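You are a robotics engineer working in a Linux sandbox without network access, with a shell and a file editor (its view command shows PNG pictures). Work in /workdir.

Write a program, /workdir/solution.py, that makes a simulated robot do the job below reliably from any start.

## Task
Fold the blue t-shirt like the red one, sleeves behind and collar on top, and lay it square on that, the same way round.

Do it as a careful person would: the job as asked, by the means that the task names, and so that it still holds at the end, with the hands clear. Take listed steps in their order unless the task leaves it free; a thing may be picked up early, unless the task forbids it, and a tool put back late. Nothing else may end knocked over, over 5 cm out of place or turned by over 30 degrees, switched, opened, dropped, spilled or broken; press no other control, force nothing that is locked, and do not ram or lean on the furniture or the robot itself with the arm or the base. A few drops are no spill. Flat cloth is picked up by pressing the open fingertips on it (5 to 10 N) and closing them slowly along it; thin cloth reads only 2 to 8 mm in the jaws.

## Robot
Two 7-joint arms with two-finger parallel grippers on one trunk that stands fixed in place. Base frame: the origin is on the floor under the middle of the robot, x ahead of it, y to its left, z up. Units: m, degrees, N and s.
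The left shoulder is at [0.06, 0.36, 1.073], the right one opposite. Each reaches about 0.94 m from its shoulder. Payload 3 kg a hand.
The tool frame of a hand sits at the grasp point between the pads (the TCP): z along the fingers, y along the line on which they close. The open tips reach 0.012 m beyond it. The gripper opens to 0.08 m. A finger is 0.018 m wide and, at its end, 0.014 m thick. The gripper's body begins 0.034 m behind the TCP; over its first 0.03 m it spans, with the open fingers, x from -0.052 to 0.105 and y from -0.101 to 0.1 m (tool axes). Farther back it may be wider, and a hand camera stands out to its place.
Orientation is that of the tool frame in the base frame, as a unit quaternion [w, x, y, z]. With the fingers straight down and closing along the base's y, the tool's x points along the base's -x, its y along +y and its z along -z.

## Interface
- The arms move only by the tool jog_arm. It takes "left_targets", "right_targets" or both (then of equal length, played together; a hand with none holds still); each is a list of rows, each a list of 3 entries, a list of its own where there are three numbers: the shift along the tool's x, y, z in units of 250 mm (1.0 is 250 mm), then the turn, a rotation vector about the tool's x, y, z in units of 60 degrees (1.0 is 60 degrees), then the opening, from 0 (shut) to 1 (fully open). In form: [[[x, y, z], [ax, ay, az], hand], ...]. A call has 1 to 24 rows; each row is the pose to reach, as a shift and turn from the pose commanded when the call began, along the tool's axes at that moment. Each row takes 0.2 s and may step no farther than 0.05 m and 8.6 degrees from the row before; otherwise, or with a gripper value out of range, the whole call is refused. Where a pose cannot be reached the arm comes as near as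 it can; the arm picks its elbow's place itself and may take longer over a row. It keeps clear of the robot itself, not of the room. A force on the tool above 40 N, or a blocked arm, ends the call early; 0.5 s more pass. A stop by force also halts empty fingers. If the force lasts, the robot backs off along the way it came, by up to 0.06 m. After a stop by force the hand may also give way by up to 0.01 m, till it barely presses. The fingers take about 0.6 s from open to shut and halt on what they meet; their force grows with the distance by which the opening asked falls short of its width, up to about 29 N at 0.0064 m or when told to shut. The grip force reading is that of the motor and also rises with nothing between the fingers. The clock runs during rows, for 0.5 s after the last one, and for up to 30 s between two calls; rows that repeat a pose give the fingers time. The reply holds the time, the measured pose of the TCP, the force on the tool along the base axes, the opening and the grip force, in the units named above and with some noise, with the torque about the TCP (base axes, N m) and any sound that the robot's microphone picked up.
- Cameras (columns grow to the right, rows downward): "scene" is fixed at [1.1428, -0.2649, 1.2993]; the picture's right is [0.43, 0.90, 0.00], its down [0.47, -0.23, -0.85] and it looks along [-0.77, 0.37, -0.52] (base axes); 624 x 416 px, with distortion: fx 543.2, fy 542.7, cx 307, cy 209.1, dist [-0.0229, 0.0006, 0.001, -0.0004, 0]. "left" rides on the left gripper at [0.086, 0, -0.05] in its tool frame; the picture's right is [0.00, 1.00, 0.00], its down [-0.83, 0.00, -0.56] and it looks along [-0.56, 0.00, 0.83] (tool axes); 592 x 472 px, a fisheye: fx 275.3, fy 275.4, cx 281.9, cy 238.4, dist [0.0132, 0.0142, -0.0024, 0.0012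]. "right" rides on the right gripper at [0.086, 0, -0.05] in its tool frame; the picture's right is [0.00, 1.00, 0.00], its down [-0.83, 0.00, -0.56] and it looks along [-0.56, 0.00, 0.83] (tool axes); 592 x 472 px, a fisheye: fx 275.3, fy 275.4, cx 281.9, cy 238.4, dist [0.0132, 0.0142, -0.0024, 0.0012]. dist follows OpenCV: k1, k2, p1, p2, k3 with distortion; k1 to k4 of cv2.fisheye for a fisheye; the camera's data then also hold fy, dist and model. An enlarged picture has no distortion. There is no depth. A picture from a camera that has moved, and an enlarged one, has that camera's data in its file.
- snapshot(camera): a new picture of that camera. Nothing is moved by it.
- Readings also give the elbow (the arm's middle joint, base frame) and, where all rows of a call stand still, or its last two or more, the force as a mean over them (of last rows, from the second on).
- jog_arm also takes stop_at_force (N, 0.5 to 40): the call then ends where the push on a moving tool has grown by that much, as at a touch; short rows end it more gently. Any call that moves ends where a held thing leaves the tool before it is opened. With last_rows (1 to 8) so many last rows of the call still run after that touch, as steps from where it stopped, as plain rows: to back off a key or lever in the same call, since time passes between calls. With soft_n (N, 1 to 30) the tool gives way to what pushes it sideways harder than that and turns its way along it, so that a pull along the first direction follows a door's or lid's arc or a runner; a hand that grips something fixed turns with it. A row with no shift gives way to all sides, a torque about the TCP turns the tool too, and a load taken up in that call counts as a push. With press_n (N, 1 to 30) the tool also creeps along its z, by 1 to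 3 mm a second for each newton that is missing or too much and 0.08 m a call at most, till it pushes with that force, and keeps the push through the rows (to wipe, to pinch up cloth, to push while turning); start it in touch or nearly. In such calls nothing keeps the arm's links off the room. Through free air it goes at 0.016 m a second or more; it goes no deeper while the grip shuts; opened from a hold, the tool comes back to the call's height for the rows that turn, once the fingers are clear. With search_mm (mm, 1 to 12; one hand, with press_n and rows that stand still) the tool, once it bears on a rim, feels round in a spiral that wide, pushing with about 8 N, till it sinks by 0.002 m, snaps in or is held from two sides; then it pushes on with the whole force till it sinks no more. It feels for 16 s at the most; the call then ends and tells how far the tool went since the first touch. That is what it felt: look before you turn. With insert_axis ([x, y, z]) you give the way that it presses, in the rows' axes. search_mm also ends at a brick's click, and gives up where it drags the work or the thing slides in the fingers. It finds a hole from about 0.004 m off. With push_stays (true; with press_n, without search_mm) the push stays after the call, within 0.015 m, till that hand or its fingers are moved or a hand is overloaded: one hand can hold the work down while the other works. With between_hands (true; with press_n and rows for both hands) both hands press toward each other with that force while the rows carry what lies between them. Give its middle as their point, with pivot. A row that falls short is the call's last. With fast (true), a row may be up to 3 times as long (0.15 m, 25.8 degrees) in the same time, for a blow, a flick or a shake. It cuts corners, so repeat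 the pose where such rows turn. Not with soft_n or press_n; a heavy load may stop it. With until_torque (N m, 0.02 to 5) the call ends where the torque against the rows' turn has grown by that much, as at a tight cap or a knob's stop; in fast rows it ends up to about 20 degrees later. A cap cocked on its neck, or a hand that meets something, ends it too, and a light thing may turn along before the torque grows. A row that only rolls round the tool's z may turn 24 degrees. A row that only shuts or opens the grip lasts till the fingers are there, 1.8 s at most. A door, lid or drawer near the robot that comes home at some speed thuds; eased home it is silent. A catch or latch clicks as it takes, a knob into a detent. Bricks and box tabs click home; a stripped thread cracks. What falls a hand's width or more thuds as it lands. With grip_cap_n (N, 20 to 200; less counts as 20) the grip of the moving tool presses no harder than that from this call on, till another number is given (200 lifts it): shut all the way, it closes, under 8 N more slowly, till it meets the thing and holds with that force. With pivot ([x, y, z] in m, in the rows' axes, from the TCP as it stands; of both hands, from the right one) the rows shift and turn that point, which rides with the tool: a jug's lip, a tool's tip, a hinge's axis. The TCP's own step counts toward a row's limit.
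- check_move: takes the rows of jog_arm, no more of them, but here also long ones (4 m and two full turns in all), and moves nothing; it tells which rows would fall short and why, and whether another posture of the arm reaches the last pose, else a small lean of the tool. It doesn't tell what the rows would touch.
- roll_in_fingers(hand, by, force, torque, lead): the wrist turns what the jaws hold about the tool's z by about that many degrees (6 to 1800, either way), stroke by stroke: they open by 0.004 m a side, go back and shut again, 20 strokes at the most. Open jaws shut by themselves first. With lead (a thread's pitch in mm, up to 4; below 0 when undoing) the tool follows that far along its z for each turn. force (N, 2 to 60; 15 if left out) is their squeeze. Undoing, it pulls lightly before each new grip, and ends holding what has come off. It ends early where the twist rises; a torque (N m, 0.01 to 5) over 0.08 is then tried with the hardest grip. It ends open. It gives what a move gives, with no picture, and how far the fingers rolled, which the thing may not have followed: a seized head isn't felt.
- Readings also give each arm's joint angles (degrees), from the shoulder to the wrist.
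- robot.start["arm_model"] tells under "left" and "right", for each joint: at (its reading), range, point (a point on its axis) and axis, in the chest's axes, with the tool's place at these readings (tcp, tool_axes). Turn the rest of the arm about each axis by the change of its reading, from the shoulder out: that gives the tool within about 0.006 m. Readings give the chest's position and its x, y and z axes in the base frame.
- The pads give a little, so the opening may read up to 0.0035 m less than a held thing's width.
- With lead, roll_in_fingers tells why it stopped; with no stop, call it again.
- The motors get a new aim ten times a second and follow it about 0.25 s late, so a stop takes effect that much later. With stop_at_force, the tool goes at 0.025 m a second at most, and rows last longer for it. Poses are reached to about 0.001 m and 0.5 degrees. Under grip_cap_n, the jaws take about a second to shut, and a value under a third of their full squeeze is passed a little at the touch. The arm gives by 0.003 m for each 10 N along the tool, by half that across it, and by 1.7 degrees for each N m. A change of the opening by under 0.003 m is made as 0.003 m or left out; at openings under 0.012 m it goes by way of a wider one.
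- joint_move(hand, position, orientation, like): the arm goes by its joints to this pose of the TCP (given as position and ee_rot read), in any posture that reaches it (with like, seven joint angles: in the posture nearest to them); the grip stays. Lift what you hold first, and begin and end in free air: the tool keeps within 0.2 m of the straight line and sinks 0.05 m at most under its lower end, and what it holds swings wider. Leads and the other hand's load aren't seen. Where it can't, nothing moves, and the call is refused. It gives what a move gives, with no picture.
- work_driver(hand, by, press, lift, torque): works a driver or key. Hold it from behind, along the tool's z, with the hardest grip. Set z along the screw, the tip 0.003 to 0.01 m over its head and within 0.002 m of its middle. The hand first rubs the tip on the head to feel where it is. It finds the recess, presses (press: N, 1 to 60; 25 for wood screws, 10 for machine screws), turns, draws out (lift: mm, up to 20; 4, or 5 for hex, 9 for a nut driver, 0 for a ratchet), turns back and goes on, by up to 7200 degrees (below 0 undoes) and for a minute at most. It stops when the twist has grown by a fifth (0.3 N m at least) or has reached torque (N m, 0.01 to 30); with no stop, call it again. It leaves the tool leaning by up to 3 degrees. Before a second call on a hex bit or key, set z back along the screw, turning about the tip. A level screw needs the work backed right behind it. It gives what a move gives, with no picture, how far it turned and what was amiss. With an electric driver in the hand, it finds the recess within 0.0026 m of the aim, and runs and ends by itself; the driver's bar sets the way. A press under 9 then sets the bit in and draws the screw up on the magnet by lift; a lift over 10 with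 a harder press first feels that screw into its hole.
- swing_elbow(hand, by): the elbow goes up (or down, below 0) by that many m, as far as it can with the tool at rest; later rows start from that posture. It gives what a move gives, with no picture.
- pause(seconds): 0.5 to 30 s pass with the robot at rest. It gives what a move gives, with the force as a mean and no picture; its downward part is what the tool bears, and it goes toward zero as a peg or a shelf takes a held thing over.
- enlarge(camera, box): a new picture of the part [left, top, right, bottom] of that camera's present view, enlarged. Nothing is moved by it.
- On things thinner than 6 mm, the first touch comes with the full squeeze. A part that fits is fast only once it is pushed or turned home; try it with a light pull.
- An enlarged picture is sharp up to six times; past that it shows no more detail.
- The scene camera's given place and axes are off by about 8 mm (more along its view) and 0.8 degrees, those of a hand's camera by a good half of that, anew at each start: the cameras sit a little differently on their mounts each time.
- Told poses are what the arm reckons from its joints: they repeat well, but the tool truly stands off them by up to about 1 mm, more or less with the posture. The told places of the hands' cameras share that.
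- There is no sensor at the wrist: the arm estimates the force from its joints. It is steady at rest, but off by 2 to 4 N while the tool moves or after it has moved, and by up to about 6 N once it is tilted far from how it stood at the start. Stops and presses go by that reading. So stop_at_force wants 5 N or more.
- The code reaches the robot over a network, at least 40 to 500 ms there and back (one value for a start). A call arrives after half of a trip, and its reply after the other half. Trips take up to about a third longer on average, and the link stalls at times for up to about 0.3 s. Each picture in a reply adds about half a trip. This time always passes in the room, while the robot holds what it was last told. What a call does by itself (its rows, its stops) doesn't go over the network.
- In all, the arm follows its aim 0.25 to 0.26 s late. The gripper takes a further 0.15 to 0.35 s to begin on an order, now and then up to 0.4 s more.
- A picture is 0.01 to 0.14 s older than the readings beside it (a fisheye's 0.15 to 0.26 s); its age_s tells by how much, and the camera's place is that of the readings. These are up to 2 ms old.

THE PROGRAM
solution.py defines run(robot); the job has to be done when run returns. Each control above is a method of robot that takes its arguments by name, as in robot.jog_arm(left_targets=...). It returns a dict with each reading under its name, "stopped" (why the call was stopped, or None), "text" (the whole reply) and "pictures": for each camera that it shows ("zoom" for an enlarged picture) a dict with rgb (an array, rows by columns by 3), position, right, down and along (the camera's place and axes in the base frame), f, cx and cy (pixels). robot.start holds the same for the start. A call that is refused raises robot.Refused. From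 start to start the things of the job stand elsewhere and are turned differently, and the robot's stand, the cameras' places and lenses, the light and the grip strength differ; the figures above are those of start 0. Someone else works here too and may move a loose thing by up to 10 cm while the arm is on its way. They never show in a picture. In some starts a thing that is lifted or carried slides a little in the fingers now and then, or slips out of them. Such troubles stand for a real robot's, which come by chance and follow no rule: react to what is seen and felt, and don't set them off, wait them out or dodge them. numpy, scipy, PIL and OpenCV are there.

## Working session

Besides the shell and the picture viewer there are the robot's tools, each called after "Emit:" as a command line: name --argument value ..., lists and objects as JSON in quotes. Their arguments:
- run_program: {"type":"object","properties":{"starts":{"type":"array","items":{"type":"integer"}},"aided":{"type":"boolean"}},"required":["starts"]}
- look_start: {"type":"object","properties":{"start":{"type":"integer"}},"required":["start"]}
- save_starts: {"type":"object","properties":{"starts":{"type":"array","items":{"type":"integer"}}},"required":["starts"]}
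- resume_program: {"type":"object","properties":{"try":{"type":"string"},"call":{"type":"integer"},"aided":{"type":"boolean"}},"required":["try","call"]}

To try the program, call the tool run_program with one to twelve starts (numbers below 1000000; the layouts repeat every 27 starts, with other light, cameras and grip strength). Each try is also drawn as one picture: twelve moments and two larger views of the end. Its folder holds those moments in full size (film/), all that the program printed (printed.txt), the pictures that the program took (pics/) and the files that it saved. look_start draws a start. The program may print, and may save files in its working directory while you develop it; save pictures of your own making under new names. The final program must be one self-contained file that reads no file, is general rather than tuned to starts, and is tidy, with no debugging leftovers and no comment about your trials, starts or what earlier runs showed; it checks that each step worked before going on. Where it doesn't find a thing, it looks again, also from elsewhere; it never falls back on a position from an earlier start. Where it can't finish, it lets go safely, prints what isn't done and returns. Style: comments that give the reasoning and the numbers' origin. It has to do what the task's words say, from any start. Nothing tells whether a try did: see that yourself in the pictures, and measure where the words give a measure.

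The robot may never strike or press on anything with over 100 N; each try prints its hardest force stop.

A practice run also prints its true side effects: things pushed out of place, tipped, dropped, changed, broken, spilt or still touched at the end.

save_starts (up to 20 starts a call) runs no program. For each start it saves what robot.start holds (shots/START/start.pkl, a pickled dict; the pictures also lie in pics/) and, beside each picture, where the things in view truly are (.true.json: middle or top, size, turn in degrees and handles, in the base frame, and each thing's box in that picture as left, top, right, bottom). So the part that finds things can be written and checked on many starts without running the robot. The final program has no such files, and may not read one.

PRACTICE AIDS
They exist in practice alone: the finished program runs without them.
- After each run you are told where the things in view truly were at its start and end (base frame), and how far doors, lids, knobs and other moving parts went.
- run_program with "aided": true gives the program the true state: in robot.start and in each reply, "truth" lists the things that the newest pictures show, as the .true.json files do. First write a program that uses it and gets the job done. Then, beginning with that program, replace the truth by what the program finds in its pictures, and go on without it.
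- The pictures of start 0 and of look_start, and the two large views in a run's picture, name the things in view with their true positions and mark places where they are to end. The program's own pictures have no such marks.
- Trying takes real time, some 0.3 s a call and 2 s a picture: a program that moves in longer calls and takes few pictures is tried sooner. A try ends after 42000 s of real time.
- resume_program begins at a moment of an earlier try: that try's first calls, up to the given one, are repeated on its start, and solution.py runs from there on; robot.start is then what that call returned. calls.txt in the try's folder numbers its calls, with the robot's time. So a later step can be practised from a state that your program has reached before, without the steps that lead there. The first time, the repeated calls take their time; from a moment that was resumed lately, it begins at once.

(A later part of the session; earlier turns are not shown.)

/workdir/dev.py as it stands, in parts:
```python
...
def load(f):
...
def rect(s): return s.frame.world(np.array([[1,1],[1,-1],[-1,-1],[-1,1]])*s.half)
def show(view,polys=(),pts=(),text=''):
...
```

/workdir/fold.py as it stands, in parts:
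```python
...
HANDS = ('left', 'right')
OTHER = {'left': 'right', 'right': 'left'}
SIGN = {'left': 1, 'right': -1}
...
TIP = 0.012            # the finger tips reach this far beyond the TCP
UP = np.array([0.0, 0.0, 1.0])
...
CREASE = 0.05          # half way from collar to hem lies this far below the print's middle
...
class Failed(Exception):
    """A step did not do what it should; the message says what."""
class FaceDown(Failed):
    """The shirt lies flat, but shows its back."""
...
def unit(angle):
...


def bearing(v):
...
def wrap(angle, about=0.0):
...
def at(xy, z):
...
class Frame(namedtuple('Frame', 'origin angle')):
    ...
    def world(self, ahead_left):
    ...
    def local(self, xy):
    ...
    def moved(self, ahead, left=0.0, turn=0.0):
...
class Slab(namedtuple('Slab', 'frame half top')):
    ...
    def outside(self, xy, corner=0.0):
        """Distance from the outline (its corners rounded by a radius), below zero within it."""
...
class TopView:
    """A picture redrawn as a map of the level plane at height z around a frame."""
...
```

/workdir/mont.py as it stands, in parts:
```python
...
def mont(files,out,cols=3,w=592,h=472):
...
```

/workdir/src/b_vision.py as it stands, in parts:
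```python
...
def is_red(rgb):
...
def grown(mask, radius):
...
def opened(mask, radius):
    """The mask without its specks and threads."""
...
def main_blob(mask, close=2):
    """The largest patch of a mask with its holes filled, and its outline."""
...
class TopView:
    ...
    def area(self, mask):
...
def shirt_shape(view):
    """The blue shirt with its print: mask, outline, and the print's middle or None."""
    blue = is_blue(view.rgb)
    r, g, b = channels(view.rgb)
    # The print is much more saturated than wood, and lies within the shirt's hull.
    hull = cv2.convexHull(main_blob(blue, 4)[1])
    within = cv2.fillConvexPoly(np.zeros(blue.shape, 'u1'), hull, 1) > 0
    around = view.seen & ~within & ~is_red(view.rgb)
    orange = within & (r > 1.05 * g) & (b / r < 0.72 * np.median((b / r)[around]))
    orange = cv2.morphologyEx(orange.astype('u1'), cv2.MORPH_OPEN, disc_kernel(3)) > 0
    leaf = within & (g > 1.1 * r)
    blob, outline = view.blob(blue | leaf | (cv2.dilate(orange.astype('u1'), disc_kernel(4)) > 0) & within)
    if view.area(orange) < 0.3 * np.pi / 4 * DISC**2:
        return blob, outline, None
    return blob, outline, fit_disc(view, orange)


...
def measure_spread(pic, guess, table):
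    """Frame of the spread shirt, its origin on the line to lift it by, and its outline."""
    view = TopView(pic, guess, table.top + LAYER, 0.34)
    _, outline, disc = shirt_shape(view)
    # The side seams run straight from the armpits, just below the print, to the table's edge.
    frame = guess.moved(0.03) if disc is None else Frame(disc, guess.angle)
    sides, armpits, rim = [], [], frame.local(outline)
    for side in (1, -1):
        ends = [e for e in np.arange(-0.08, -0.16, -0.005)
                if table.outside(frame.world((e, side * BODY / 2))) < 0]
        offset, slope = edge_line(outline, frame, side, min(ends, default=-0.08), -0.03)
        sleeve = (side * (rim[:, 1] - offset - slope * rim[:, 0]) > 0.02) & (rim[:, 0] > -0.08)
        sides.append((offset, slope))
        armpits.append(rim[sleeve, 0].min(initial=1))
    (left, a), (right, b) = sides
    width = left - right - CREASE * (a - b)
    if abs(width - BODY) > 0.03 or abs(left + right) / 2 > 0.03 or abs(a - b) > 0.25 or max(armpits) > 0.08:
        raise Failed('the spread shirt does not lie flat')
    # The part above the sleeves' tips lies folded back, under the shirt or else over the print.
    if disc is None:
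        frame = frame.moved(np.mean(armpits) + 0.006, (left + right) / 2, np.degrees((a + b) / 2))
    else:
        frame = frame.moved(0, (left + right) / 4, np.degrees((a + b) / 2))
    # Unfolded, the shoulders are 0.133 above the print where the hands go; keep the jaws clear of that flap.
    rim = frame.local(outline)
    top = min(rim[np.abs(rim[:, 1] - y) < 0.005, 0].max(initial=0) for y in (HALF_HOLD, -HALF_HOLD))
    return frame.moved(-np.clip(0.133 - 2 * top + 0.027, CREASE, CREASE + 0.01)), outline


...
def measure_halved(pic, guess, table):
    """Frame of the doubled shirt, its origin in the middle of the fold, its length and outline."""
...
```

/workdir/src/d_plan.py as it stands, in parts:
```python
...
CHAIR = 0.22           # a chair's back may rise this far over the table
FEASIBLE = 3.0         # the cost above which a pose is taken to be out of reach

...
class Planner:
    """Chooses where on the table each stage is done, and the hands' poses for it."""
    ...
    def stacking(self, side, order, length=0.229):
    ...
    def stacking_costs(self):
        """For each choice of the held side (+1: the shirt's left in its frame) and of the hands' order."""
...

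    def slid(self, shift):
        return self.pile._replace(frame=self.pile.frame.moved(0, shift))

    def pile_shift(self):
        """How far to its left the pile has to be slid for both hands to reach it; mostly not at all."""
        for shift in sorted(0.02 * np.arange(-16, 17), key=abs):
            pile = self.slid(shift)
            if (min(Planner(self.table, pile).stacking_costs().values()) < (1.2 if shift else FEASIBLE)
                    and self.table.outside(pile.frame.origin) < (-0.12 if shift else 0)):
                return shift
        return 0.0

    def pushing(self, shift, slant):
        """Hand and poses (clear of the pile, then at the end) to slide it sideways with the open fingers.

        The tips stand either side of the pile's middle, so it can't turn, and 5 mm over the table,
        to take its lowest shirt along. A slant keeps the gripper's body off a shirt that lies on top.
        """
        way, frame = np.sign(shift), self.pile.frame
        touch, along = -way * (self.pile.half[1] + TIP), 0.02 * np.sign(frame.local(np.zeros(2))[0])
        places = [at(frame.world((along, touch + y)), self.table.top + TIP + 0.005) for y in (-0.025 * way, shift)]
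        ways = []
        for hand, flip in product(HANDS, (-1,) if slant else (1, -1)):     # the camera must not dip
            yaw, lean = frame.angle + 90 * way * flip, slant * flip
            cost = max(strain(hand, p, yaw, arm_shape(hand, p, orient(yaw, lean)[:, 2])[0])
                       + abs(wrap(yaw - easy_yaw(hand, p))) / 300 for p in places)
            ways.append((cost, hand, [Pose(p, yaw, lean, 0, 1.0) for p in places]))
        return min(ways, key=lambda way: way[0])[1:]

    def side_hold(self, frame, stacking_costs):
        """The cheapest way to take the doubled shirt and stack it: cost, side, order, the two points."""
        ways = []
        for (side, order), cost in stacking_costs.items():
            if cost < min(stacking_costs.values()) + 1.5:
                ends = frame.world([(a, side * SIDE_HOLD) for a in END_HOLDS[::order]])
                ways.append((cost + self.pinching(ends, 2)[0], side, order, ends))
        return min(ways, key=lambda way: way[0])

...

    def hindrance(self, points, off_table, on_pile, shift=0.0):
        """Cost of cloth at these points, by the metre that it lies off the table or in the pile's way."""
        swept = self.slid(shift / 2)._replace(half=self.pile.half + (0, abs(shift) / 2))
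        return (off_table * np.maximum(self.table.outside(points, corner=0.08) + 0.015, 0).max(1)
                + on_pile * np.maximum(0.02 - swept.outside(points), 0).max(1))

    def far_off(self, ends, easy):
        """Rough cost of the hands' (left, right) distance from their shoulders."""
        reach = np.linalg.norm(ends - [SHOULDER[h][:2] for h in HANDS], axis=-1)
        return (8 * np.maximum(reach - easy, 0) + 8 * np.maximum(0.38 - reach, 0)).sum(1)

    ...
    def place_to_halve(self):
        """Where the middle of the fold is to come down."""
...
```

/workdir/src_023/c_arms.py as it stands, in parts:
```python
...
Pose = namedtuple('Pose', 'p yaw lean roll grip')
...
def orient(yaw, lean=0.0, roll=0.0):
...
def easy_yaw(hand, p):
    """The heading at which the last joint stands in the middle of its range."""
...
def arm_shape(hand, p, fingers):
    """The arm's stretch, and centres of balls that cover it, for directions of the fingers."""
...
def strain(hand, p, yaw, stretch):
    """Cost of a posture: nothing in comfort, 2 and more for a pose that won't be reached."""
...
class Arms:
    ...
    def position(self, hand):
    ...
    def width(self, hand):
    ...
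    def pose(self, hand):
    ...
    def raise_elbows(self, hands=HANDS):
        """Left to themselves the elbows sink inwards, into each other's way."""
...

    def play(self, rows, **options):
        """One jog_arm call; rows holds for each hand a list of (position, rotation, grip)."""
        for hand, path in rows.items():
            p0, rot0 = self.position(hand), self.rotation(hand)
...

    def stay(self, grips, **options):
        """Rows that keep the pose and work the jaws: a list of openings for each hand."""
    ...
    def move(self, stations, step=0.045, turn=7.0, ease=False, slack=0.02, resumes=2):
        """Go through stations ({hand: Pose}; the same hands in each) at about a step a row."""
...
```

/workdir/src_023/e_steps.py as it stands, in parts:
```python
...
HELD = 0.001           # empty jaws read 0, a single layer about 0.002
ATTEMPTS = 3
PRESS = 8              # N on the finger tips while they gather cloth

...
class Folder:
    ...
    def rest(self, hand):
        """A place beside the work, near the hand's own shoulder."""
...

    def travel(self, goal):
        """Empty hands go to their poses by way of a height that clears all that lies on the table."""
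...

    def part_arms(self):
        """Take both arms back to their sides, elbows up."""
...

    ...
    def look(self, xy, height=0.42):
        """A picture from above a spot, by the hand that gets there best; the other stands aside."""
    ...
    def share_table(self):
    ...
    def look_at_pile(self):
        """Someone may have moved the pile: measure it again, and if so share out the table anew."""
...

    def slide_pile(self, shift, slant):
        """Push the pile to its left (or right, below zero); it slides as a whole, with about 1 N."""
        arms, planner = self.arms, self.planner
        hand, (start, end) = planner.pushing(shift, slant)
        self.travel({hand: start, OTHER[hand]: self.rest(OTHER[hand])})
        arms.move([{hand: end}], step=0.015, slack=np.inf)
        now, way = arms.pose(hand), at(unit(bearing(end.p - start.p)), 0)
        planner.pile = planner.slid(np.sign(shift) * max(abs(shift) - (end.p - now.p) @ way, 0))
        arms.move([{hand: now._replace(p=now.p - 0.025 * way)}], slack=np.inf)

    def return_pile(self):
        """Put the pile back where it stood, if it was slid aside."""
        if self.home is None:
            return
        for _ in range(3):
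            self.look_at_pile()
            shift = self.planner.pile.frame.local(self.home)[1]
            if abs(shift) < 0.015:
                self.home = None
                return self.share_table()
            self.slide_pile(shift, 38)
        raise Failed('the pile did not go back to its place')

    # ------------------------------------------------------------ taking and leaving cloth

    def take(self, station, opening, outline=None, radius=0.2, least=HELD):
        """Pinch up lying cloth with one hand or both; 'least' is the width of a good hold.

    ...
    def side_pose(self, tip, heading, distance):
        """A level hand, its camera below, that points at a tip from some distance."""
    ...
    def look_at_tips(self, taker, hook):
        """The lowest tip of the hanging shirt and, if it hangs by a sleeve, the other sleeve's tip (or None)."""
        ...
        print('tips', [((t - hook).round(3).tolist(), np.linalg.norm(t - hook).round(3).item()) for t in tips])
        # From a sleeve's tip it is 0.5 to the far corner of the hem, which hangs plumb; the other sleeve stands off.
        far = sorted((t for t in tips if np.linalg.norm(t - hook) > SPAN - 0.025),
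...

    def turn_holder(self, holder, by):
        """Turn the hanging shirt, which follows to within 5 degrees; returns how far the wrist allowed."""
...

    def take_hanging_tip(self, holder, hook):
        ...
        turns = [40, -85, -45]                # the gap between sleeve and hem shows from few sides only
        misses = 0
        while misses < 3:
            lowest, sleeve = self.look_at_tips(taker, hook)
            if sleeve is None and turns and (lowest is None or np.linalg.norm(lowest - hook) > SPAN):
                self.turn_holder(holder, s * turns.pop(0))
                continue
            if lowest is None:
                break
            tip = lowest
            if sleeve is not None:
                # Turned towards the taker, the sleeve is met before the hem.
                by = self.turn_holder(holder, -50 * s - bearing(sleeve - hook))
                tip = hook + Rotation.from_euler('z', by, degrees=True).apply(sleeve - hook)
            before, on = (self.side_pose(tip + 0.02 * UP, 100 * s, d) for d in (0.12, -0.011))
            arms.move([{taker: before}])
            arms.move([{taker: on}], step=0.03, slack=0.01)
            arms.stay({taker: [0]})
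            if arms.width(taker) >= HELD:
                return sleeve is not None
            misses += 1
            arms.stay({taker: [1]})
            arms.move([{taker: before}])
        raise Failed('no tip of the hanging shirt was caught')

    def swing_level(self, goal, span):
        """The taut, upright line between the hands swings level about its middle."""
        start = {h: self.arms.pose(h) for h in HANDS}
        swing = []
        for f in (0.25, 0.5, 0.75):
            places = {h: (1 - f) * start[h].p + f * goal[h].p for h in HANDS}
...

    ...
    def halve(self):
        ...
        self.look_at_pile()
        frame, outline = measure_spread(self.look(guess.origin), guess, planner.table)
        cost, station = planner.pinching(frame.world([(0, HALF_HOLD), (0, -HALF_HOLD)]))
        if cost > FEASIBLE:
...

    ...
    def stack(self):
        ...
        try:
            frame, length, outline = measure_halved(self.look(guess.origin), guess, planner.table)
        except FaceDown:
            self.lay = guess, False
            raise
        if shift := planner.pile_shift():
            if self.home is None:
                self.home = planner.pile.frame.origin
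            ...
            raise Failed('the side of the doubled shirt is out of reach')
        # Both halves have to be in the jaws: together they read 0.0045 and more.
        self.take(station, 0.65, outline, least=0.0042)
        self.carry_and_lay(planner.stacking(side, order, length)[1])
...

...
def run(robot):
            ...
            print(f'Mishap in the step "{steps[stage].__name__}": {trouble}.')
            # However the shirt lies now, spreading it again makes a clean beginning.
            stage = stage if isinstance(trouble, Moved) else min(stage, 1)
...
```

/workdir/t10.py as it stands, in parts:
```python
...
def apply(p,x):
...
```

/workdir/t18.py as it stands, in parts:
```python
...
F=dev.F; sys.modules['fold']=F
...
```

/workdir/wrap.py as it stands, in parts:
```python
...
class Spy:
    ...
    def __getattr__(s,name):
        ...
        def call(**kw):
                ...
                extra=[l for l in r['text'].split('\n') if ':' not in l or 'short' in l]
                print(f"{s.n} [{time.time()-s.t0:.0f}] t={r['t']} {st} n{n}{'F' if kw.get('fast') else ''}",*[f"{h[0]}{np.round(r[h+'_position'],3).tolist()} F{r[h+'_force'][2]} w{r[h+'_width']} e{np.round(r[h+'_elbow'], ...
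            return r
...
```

View /workdir/runs/023_start142/film.png

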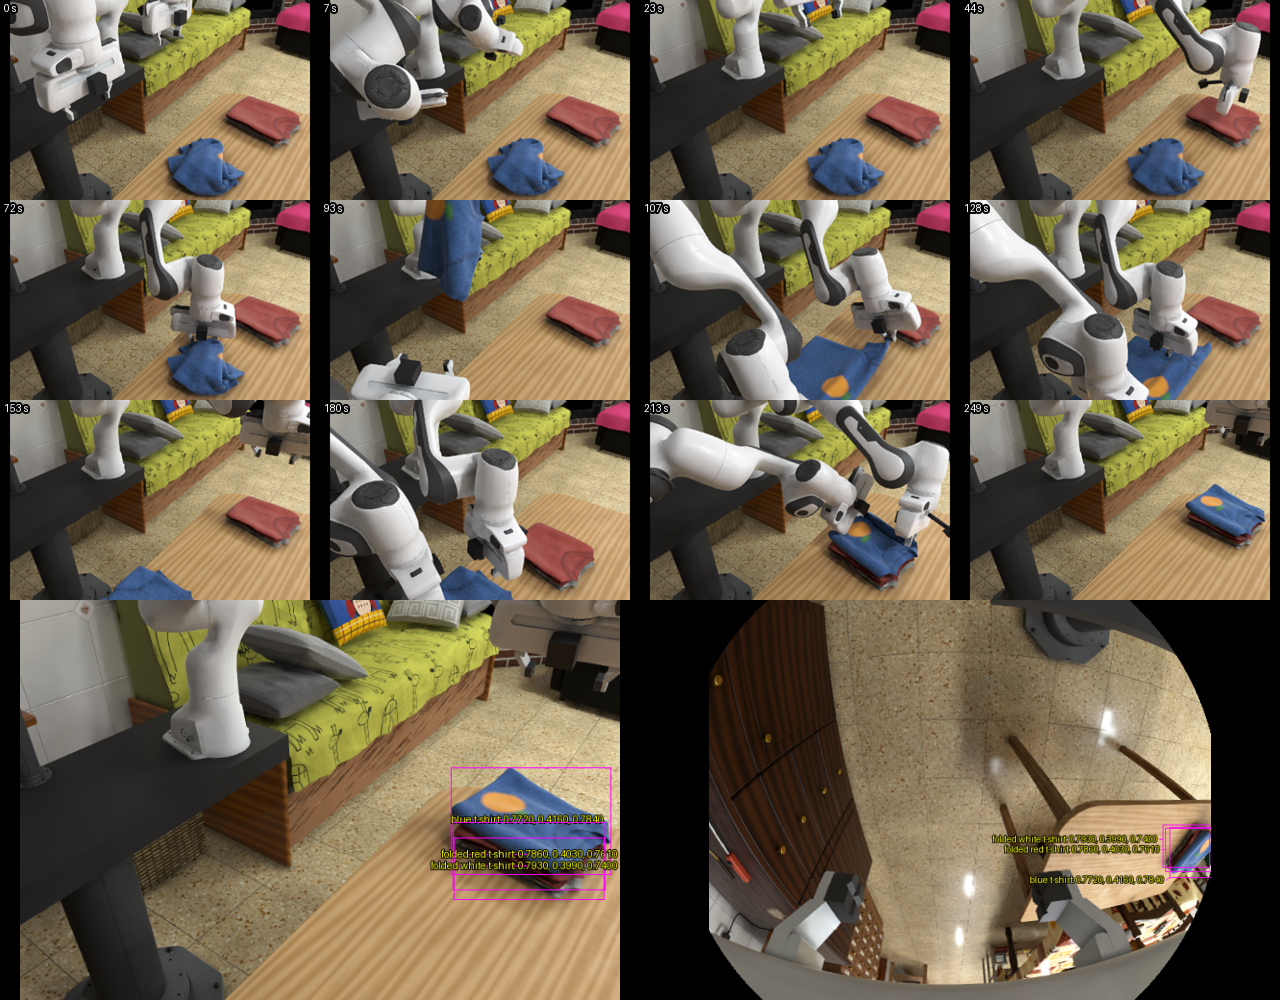

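```bash
cd /workdir && python3 - <<'E'
from dev import *
import sys; sys.modules['fold']=F
ims=[]
for k in (115,142,116,123,127,130):
    d=f'runs/023_start{k}'
    L=pickle.load(open(d+'/snaps.pkl','rb')); st=pickle.load(open(d+'/state.pkl','rb')); P=st['planner']
    x=[x for x in L if x[1].endswith('check>look>picture')][0]
    p=load(d+'/'+x[0]); p.pop('tool'); v=F.TopView(p,P.pile.frame,0.788,0.17,0.00085)
    ims.append(show(v,[(rect(P.pile._replace(half=np.array([0.1145,0.0945]))),(0,255,255))],text=str(k)))
mont.mont(ims,'tmp/a.jpg',6,320,320)
E
python3 t18.py
```

```text
Slab(frame=Frame(origin=array([0.8525, 0.2425]), angle=np.float64(0.0)), half=array([0.279, 0.529]), top=np.float64(0.7306)) Slab(frame=Frame(origin=array([0.78074303, 0.40218728]), angle=np.float64(-5.643437814419713)), half=array([0.11501449, 0.09238386]), top=np.float64(0.7671))
0 0.16 [0.77 0.24] [30.5 10.  21.5  5.7] halve 3.03 [ 0.69 -0.23] 68 stroke 0.35 pinch 26.46 -1 -1
0 0.2 [0.76 0.2 ] [25.   3.9 16.5  2.5] halve 5.20 [ 0.69 -0.23] 68 stroke 0.35 pinch 0.00 1 -1
0 0.24 [0.76 0.16] [19.6  1.4 11.7  1. ] halve 2.66 [ 0.69 -0.23] 68 stroke 0.35 pinch 0.06 1 -1
0 0.28 [0.75 0.12] [14.4  1.1  7.7  0.9] halve 2.70 [ 0.69 -0.24] 75 stroke 0.38 pinch 0.06 1 -1
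0 0.32 [0.75 0.08] [9.5 1.  5.1 1. ] halve 3.45 [ 0.71 -0.26] 82 stroke 1.01 pinch 0.06 1 -1
0 0.36 [0.75 0.04] [4.7 1.2 2.6 1.1] halve 9.67 [0.69 0.39] -90 stroke 4.88 pinch 0.06 -1 1
-0.07 0.16 [0.7  0.25] [21.3  2.  11.6  1.5] halve 2.91 [ 0.65 -0.15] 30 stroke 0.09 pinch 0.26 1 -1
-0.07 0.2 [0.69 0.21] [15.5  2.1  8.   0.6] halve 7.36 [ 0.69 -0.15] 90 stroke 2.38 pinch 3.61 -1 -1
-0.07 0.24 [0.69 0.17] [9.9 1.  5.  0.5] halve 2.47 [ 0.69 -0.23] 68 stroke 0.35 pinch 0.06 1 -1
-0.07 0.28 [0.68 0.13] [4.4 0.7 2.1 1.2] halve 2.51 [ 0.71 -0.24] 75 stroke 0.65 pinch 0.06 1 -1
-0.07 0.32 [0.68 0.09] [1.3 1.  0.6 0.9] halve 3.45 [ 0.71 -0.26] 82 stroke 1.01 pinch 0.06 1 -1
-0.07 0.36 [0.68 0.05] [0.8 4.1 0.6 1. ] halve 8.29 [0.69 0.39] -90 stroke 4.88 pinch 0.06 -1 1
```

View /workdir/tmp/a.jpg

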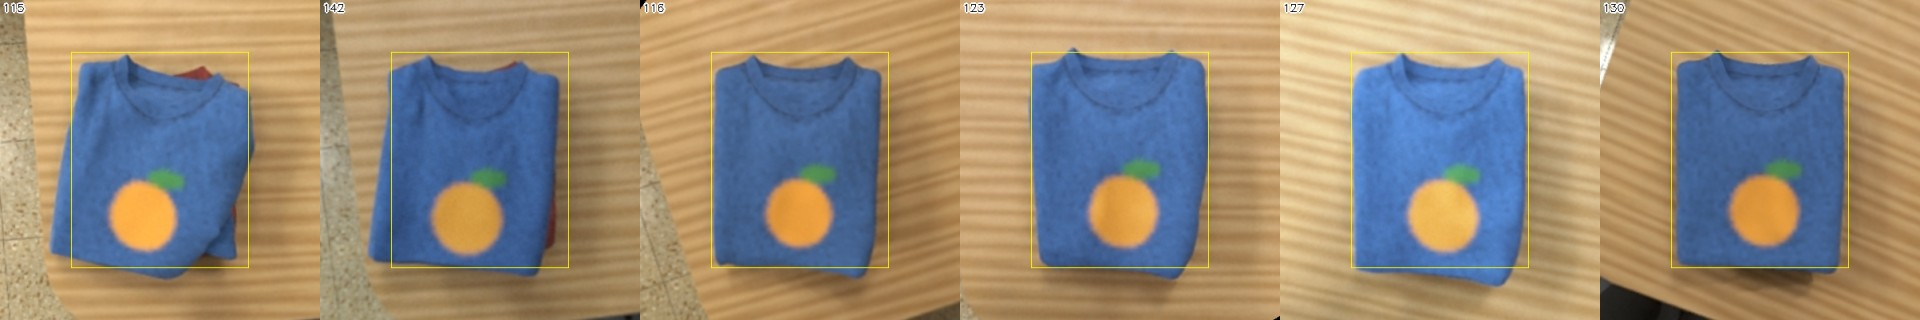

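```bash
cd /workdir && python3 - <<'E'
def sub(p,pairs):
    s=open(p).read()
    for a,b in pairs:
        if isinstance(a,tuple): 
            i=s.index(a[0]); j=s.index(a[1],i); s=s[:i]+b+s[j:]
        else:
            assert s.count(a)==1,(p,a,s.count(a)); s=s.replace(a,b)
    open(p,'w').write(s)
open('sub.py','w').write('''def sub(p,pairs):
    s=open(p).read()
    for a,b in pairs:
        if isinstance(a,tuple):
            assert s.count(a[0])==1,(p,a[0],s.count(a[0]))
            i=s.index(a[0]); j=s.index(a[1],i); s=s[:i]+b+s[j:]
        else:
            assert s.count(a)==1,(p,a,s.count(a)); s=s.replace(a,b)
    open(p,'w').write(s)
''')
sub('src/d_plan.py',[
(("    def slid(self, shift):","    def side_hold("),'''    def slid(self, shift):
        return self.pile._replace(frame=self.pile.frame.moved(*shift))

    def pile_shift(self):
        """How far (ahead, left) the pile has to be slid for both hands to reach it; mostly not at all."""
        def cost(shift):
            pile = self.slid(shift)
            return (min(Planner(self.table, pile).stacking_costs().values()) + 2 * abs(shift[1])
                    + 100 * max(self.table.outside(pile.frame.origin) + pile.half[0], 0))
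        if min(self.stacking_costs().values()) < FEASIBLE:
            return np.zeros(2)
        nearer = SKEW * np.sign(self.pile.frame.local(np.zeros(2))[0])
        return min((np.array([nearer * abs(left), left]) for left in 0.02 * np.arange(-15, 16)), key=cost)

    def pushing(self, shift, slant):
        """Hand and poses (clear of the pile, then at the end) to slide it with the open fingers on its side.

        The tips stand either side of the line through the pile's middle, so it can't turn, and 5 mm over
        the table, to take its lowest shirt along. A slant keeps the gripper's body off a shirt on top.
        """
        way, frame = np.sign(shift[1]), self.pile.frame
        touch = -shift / abs(shift[1]) * (self.pile.half[1] + TIP)
        places = [at(frame.world(touch + s), self.table.top + TIP + 0.005) for s in ((0, -0.025 * way), shift)]
        ways = []
        for hand, flip in product(HANDS, (-1,) if slant else (1, -1)):     # the camera must not dip
            yaw, lean = frame.angle + 90 * way * flip, slant * flip
            cost = max(strain(hand, p, yaw, arm_shape(hand, p, orient(yaw, lean)[:, 2])[0])
                       + abs(wrap(yaw - easy_yaw(hand, p))) / 300 for p in places)
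            ways.append((cost, hand, [Pose(p, yaw, lean, 0, 1.0) for p in places]))
        return min(ways, key=lambda way: way[0])[1:]

'''),
(("    def hindrance(","    def far_off("),'''    def hindrance(self, points, off_table, on_pile, shift=np.zeros(2)):
        """Cost of cloth at these points, by the metre that it lies off the table or in the pile's way."""
        room = np.min([self.slid(f * shift).outside(points) for f in ((0, 0.5, 1) if shift.any() else (0,))], 0)
        return (off_table * np.maximum(self.table.outside(points, corner=0.08) + 0.015, 0).max(1)
                + on_pile * np.maximum(0.02 - room, 0).max(1))

'''),
("FEASIBLE = 3.0 ","SKEW = 0.25            # the tips' friction lets them push the pile this far off square to its side\nFEASIBLE = 3.0 "),
])
sub('src/b_vision.py',[
(("    # The print is much more saturated","    if view.area(orange) < 0.3"),'''    # The print lies within the shirt's hull. It is much more saturated than wood,
    # except in an overexposed picture, where it still makes a hole in the blue.
    cloth, rim = main_blob(blue, 4)
    within = cv2.fillConvexPoly(np.zeros(blue.shape, 'u1'), cv2.convexHull(rim), 1) > 0
    around = view.seen & ~within & ~is_red(view.rgb)
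    orange = opened(within & (r > 1.05 * g) & (b / r < np.where(cloth, 0.95, 0.72) * np.median((b / r)[around])), 3)
    leaf = within & (g > 1.1 * r)
    blob, outline = view.blob(blue | leaf | grown(orange, 4) & within)
'''),
('''    """Frame of the spread shirt, its origin on the line to lift it by, and its outline."""''',
 '''    """Frame of the spread shirt, its origin on the line to lift it by; its outline; whether the print shows."""'''),
("CREASE, CREASE + 0.01)), outline\n","CREASE, CREASE + 0.01)), outline, disc is not None\n"),
])
sub('src/c_arms.py',[
('''    def play(self, rows''','''    def is_wound(self, hand):
        """An elbow that has swung round behind the shoulder leaves the first joint near its stop."""
        return abs(self.reply[hand + '_joint angles'][0]) > 110

    def unwind(self, hand):
        """With the upper arm upright the first joint can be turned back while the hand stays put."""
        with suppress(self.robot.Refused):
            self.reply = self.robot.joint_move(
                hand=hand, position=self.position(hand).tolist(), orientation=list(self.reply[hand + '_ee_rot']),
                like=[0, 10, 0, *self.reply[hand + '_joint angles'][3:]])

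    def play(self, rows'''),
])
sub('src/e_steps.py',[
(("    def travel(self, goal):","    def part_arms("),'''    def reach_out(self, hand):
        """From rest, bring the elbow over the shoulder to the front, with the arm unwound."""
        arms = self.arms
        arms.raise_elbows([hand])
        arms.move([{hand: Pose(np.array([0.6, 0.42 * SIGN[hand], self.level + 0.33]), 0, 0, 0, 1.0)}],
                  step=0.08, turn=18, slack=np.inf)
        if arms.is_wound(hand):
            arms.raise_elbows([hand])
            arms.unwind(hand)

    def travel(self, goal):
        """Empty hands go to their poses by way of a height that clears all that lies on the table."""
        arms, clear = self.arms, self.level + CHAIR
        low = [h for h, q in goal.items() if q.p[2] < clear]
        for attempt in range(2):
            rise, near = {}, {}
            for h, q in goal.items():
                now = arms.pose(h)
                rise[h] = now._replace(p=at(now.p, max(now.p[2], clear)))
                # Two hands finish turning while they are still well apart.
                apart = 0.05 * at(unit(bearing(q.p - goal[OTHER[h]].p)), 0) if len(goal) == 2 else 0
                near[h] = q._replace(p=at(q.p, clear) + apart) if h in low else q
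            try:
                arms.move([rise, near], step=0.08, turn=18, resumes=1)
                if attempt == 0 and any(arms.is_wound(h) for h in low):
                    raise Failed('an arm is wound up')
                if low:
                    arms.move([goal], step=0.02, resumes=1)    # slowly enough for a harmless force stop
                return
            except Failed:
                if attempt == 1:
                    raise
                self.part_arms()
                for hand in low:
                    self.reach_out(hand)

'''),
(("    def slide_pile(self","    # ------------------------------------------------------------ taking"),'''    def slide_pile(self, shift, slant):
        """Push the pile by (ahead, left); it slides as a whole, with about 1 N."""
        arms, planner = self.arms, self.planner
        hand, (start, end) = planner.pushing(shift, slant)
        self.travel({hand: start, OTHER[hand]: self.rest(OTHER[hand])})
        arms.move([{hand: end}], step=0.015, slack=np.inf)
        now, way = arms.pose(hand), at(unit(bearing(end.p - start.p)), 0)
        planner.pile = planner.slid(shift * max(1 - (end.p - now.p) @ way / np.linalg.norm(shift), 0))
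        arms.move([{hand: now._replace(p=now.p - 0.025 * way)}], slack=np.inf)

    def return_pile(self):
        """Put the pile back where it stood, if it was slid aside."""
        if self.home is None:
            return
        for _ in range(3):
            self.look_at_pile()
            ahead, left = self.planner.pile.frame.local(self.home)
            if abs(left) < 0.015:
                self.home = None
                return self.share_table()
            most = 1.3 * SKEW * abs(left)
            self.slide_pile(np.array([np.clip(ahead, -most, most), left]), 38)
        raise Failed('the pile did not go back to its place')

'''),
("        if shift := planner.pile_shift():","        if (shift := planner.pile_shift()).any():"),
(("        # From a sleeve's tip it is 0.5","    def turn_holder"),'''        # From a sleeve's tip the hem's far corner hangs lowest, and the other sleeve ends about 0.02 short
        # of it. From a corner of the hem, the second tip is the collar's, and ends 0.04 short.
        reach = [np.linalg.norm(tip - hook) for tip in tips]
        if len(tips) > 1 and reach[0] > FULL_DROP and reach[0] - reach[1] < 0.034:
            return tips[0], tips[1]
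        return tips[0] if tips else None, None

'''),
(("        misses = 0\n","    def swing_level"),'''        misses = 0
        self.reach_out(taker)
        while misses < 3:
            lowest, sleeve = self.look_at_tips(taker, hook)
            if sleeve is None and turns and (lowest is None or np.linalg.norm(lowest - hook) > FULL_DROP):
                self.turn_holder(holder, s * turns.pop(0))
                continue
            if lowest is None:
                break
            tip = lowest
            if sleeve is not None:
                # Turn the sleeve towards the taker, so that the hem hangs behind it; after a miss more exactly so.
                by, leeway = wrap(-50 * s - bearing(sleeve - hook)), 50 - 25 * misses
                behind = wrap(-80 * s - bearing(sleeve - lowest), by)
                by = self.turn_holder(holder, np.clip(by, behind - leeway, behind + leeway))
                tip = hook + Rotation.from_euler('z', by, degrees=True).apply(sleeve - hook)
            before, on = (self.side_pose(tip + 0.02 * UP, 100 * s, d) for d in (0.12, -0.011))
            arms.move([{taker: before}])
            arms.move([{taker: on}], step=0.03, slack=0.01)
            arms.stay({taker: [0]})
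            alone = arms.width(taker) < TWO_PARTS
            if arms.width(taker) >= HELD and (alone or misses == 2):
                return sleeve is not None and alone
            misses += 1
            arms.stay({taker: [1]})
            arms.move([{taker: before}])
        raise Failed('no tip of the hanging shirt was caught')

'''),
("ATTEMPTS = 3\n","TWO_PARTS = 0.0042     # one sleeve or corner reads 0.0022 to 0.0038, two parts of the shirt 0.0044 and more\nFULL_DROP = 0.465      # held by a sleeve or a corner of the hem, the shirt hangs longer than this\nATTEMPTS = 3\n"),
('''        # Both halves have to be in the jaws: together they read 0.0045 and more.
        self.take(station, 0.65, outline, least=0.0042)''','''        self.take(station, 0.65, outline, least=TWO_PARTS)     # both halves have to be in the jaws'''),
('''        frame, outline = measure_spread(self.look(guess.origin), guess, planner.table)
''','''        frame, outline, printed = measure_spread(self.look(guess.origin), guess, planner.table)
        # The flap may hide the print; doubling tells, but is only worth the risk before any mishap.
        if not printed and len(self.pinched) > 1:
            raise FaceDown('the front of the spread shirt does not show')
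'''),
('''        try:
            frame, length, outline = measure_halved(self.look(guess.origin), guess, planner.table)
        except FaceDown:
            self.lay = guess, False
            raise
''','''        frame, length, outline = measure_halved(self.look(guess.origin), guess, planner.table)
'''),
('''            # However the shirt lies now''','''            if isinstance(trouble, FaceDown):
                folder.lay = folder.lay[0], False
            # However the shirt lies now'''),
])
sub('wrap.py',[(''' e{np.round(r[h+'_elbow'],2).tolist()}"''',''' e{np.round(r[h+'_elbow'],2).tolist()+np.round(r[h+'_joint angles'][:2]).astype(int).tolist()}"''')])
E
python3 - <<'E'
import dev,pickle,sys,numpy as np,time
from dev import *
F=dev.F; sys.modules['fold']=F
for r in ('021_start169','023_start142','023_start115'):
    s=pickle.load(open(f'runs/{r}/state.pkl','rb')); T,pl=s['planner'].table,s['planner'].pile
    t=time.time(); P=F.Planner(T,pl); sh=P.pile_shift(); print(pl.frame,sh,time.time()-t)
    Q=F.Planner(T,P.slid(sh)); print(Q.pile.frame,T.outside(Q.pile.frame.origin),Q.stacking_costs())
    print(P.pushing(sh,0)); print(Q.pushing(-sh,38)); c,f=P.place_to_halve(); print(c,f)
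    c,side,order,e=Q.side_hold(f,Q.stacking_costs()); print(c,side,order)
    for stn in Q.stacking(side,order)[1]: print([(q.p.round(3).tolist(),int(q.lean),int(q.roll)) for q in stn.values()])
for d in sorted(glob.glob('runs/023_*')):
    L=pickle.load(open(d+'/snaps.pkl','rb')); st=pickle.load(open(d+'/state.pkl','rb')); out=[]
    for key,fr,z in (('halve>look>picture',st['places'][0].moved(-0.1),0.733),('stack>look>picture',st['places'][1].moved(0.11),0.738)):
        for x in [x for x in L if x[1].endswith(key)]:
            p=load(d+'/'+x[0]); p.pop('tool')
            try: r=(F.measure_spread if z<0.735 else F.measure_halved)(p,fr,st['planner'].table); out.append(key[0]+(str(r[2]) if z<0.735 else 'ok'))
            except F.Failed as e: out.append(key[0]+':'+str(e)[-12:])
    print(d[-3:],out)
E
```

```text
Frame(origin=array([0.78086085, 0.40410791]), angle=np.float64(-5.864251341432691)) [-0.055 -0.22 ] 1.3594310283660889
Frame(origin=array([0.70367086, 0.19087868]), angle=np.float64(-5.864251341432691)) -0.13017086387790966 {(1, 1): np.float64(14.811648138322855), (1, -1): np.float64(1.2327792164662155), (-1, 1): np.float64(7.659872781120973), (-1, -1): np.float64(0.5770448728099942)}
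('left', [Pose(p=array([0.82002884, 0.53011857, 0.7485    ]), yaw=np.float64(-95.86425134143269), lean=0, roll=0, grip=1.0), Pose(p=array([0.74028456, 0.29202016, 0.7485    ]), yaw=np.float64(-95.86425134143269), lean=0, roll=0, grip=1.0)])
('left', [Pose(p=array([0.66450287, 0.06486802, 0.7485    ]), yaw=np.float64(-95.86425134143269), lean=-38, roll=0, grip=1.0), Pose(p=array([0.74424716, 0.30296643, 0.7485    ]), yaw=np.float64(-95.86425134143269), lean=-38, roll=0, grip=1.0)])
2.4528823624277747 Frame(origin=array([ 0.6935, -0.2265]), angle=np.float64(67.5))
1.2952792164662155 1 -1
[([0.784, 0.222, 1.138], 0, 25), ([0.617, 0.239, 1.138], 0, 30)]
[([0.784, 0.222, 1.104], 0, 15), ([0.617, 0.239, 1.104], 5, 35)]
[([0.775, 0.132, 1.018], 5, 25), ([0.608, 0.149, 1.018], 14, 15)]
[([0.769, 0.073, 0.958], 5, 25), ([0.602, 0.09, 0.958], 10, 15)]
[([0.772, 0.102, 0.924], 10, 30), ([0.605, 0.12, 0.924], 14, 5)]
[([0.781, 0.192, 0.843], 10, 30), ([0.614, 0.209, 0.843], 10, 20)]
[([0.788, 0.26, 0.8], 10, 30), ([0.621, 0.277, 0.796], 14, 20)]
Frame(origin=array([0.78195912, 0.40240498]), angle=np.float64(-7.075481565096652)) [-0.05 -0.2 ] 1.1714255809783936
Frame(origin=array([0.70770452, 0.21008688]), angle=np.float64(-7.075481565096652)) -0.13420451560443003 {(1, 1): np.float64(17.89988893958135), (1, -1): np.float64(1.2093257198673557), (-1, 1): np.float64(9.30875969195133), (-1, -1): np.float64(0.6327977689250016)}
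('left', [Pose(p=array([0.82338335, 0.52652698, 0.7476    ]), yaw=np.float64(-97.07548156509665), lean=0, roll=0, grip=1.0), Pose(p=array([0.74604932, 0.30939926, 0.7476    ]), yaw=np.float64(-97.07548156509665), lean=0, roll=0, grip=1.0)])
('left', [Pose(p=array([0.66628029, 0.08596488, 0.7476    ]), yaw=np.float64(-97.07548156509665), lean=-38, roll=0, grip=1.0), Pose(p=array([0.74361431, 0.30309261, 0.7476    ]), yaw=np.float64(-97.07548156509665), lean=-38, roll=0, grip=1.0)])
2.4229149218862194 Frame(origin=array([ 0.6635, -0.1965]), angle=np.float64(45.0))
1.2718257198673557 1 -1
[([0.789, 0.239, 1.137], -7, 15), ([0.622, 0.26, 1.137], -7, 40)]
[([0.789, 0.239, 1.102], 0, 10), ([0.622, 0.26, 1.102], -7, 40)]
[([0.778, 0.15, 1.017], 5, 25), ([0.611, 0.171, 1.017], 14, 20)]
[([0.77, 0.09, 0.957], 5, 25), ([0.604, 0.111, 0.957], 14, 15)]
[([0.774, 0.12, 0.922], 10, 30), ([0.607, 0.141, 0.922], 10, 10)]
[([0.785, 0.21, 0.842], 10, 30), ([0.619, 0.23, 0.842], 10, 20)]
[([0.794, 0.277, 0.797], 5, 25), ([0.627, 0.298, 0.8], 14, 35)]
Frame(origin=array([0.78043446, 0.40436628]), angle=np.float64(-4.203626709989749)) [-0.05 -0.2 ] 1.168360710144043
Frame(origin=array([0.7159087 , 0.20856938]), angle=np.float64(-4.203626709989749)) -0.13740869980808684 {(1, 1): np.float64(18.881894585958573), (1, -1): np.float64(1.1603142924822296), (-1, 1): np.float64(10.193288400684958), (-1, -1): np.float64(0.6099646766326644)}
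('left', [Pose(p=array([0.8155647 , 0.53033757, 0.7474    ]), yaw=np.float64(-94.20362670998975), lean=0, roll=0, grip=1.0), Pose(p=array([0.74920641, 0.30960792, 0.7474    ]), yaw=np.float64(-94.20362670998975), lean=0, roll=0, grip=1.0)])
('left', [Pose(p=array([0.68077845, 0.08259808, 0.7474    ]), yaw=np.float64(-94.20362670998975), lean=-38, roll=0, grip=1.0), Pose(p=array([0.74713675, 0.30332773, 0.7474    ]), yaw=np.float64(-94.20362670998975), lean=-38, roll=0, grip=1.0)])
2.5174922458836804 Frame(origin=array([ 0.6685, -0.1915]), angle=np.float64(45.0))
1.2228142924822296 1 -1
[([0.796, 0.242, 1.138], -7, 15), ([0.628, 0.254, 1.138], 0, 40)]
[([0.796, 0.242, 1.103], 0, 15), ([0.628, 0.254, 1.103], 5, 35)]
[([0.789, 0.152, 1.018], 5, 25), ([0.621, 0.164, 1.018], 10, 20)]
[([0.785, 0.092, 0.958], 5, 25), ([0.617, 0.105, 0.958], 10, 15)]
[([0.787, 0.122, 0.923], 5, 30), ([0.619, 0.134, 0.923], 10, 10)]
[([0.793, 0.212, 0.843], 10, 30), ([0.626, 0.224, 0.843], 10, 20)]
[([0.798, 0.28, 0.798], 5, 25), ([0.631, 0.292, 0.801], 14, 35)]
110 ['hTrue', 'h:not lie flat', 'h:not lie flat']
doubled: 0.228 long, fold 0.051 below the print, collar at [0.158 0.   ]
doubled: 0.232 long, fold 0.052 below the print, collar at [0.157 0.001]
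111 ['hTrue', 'hFalse', 'hTrue', 'sok', 's:oes not show', 'sok']
112 ['hTrue', 'h:not lie flat', 'h:not lie flat']
doubled: 0.234 long, fold 0.058 below the print, collar at [ 0.162 -0.009]
113 ['hTrue', 'h:not lie flat', 'h:not lie flat', 'sok']
doubled: 0.228 long, fold 0.055 below the print, collar at [ 0.158 -0.   ]
114 ['hTrue', 'sok']
doubled: 0.234 long, fold 0.060 below the print, collar at [ 0.164 -0.   ]
115 ['hTrue', 'h:t is missing', 'h:t is missing', 'sok']
doubled: 0.226 long, fold 0.054 below the print, collar at [0.155 0.003]
116 ['h:not lie flat', 'hTrue', 'sok']
117 ['hFalse', 'h:t is missing', 's:oes not show']
doubled: 0.233 long, fold 0.060 below the print, collar at [0.164 0.   ]
123 ['hTrue', 'sok']
doubled: 0.238 long, fold 0.060 below the print, collar at [ 0.165 -0.008]
127 ['hTrue', 'sok']
doubled: 0.233 long, fold 0.059 below the print, collar at [ 0.164 -0.003]
130 ['hTrue', 'sok']
doubled: 0.225 long, fold 0.052 below the print, collar at [0.155 0.001]
142 ['hTrue', 'sok']
```

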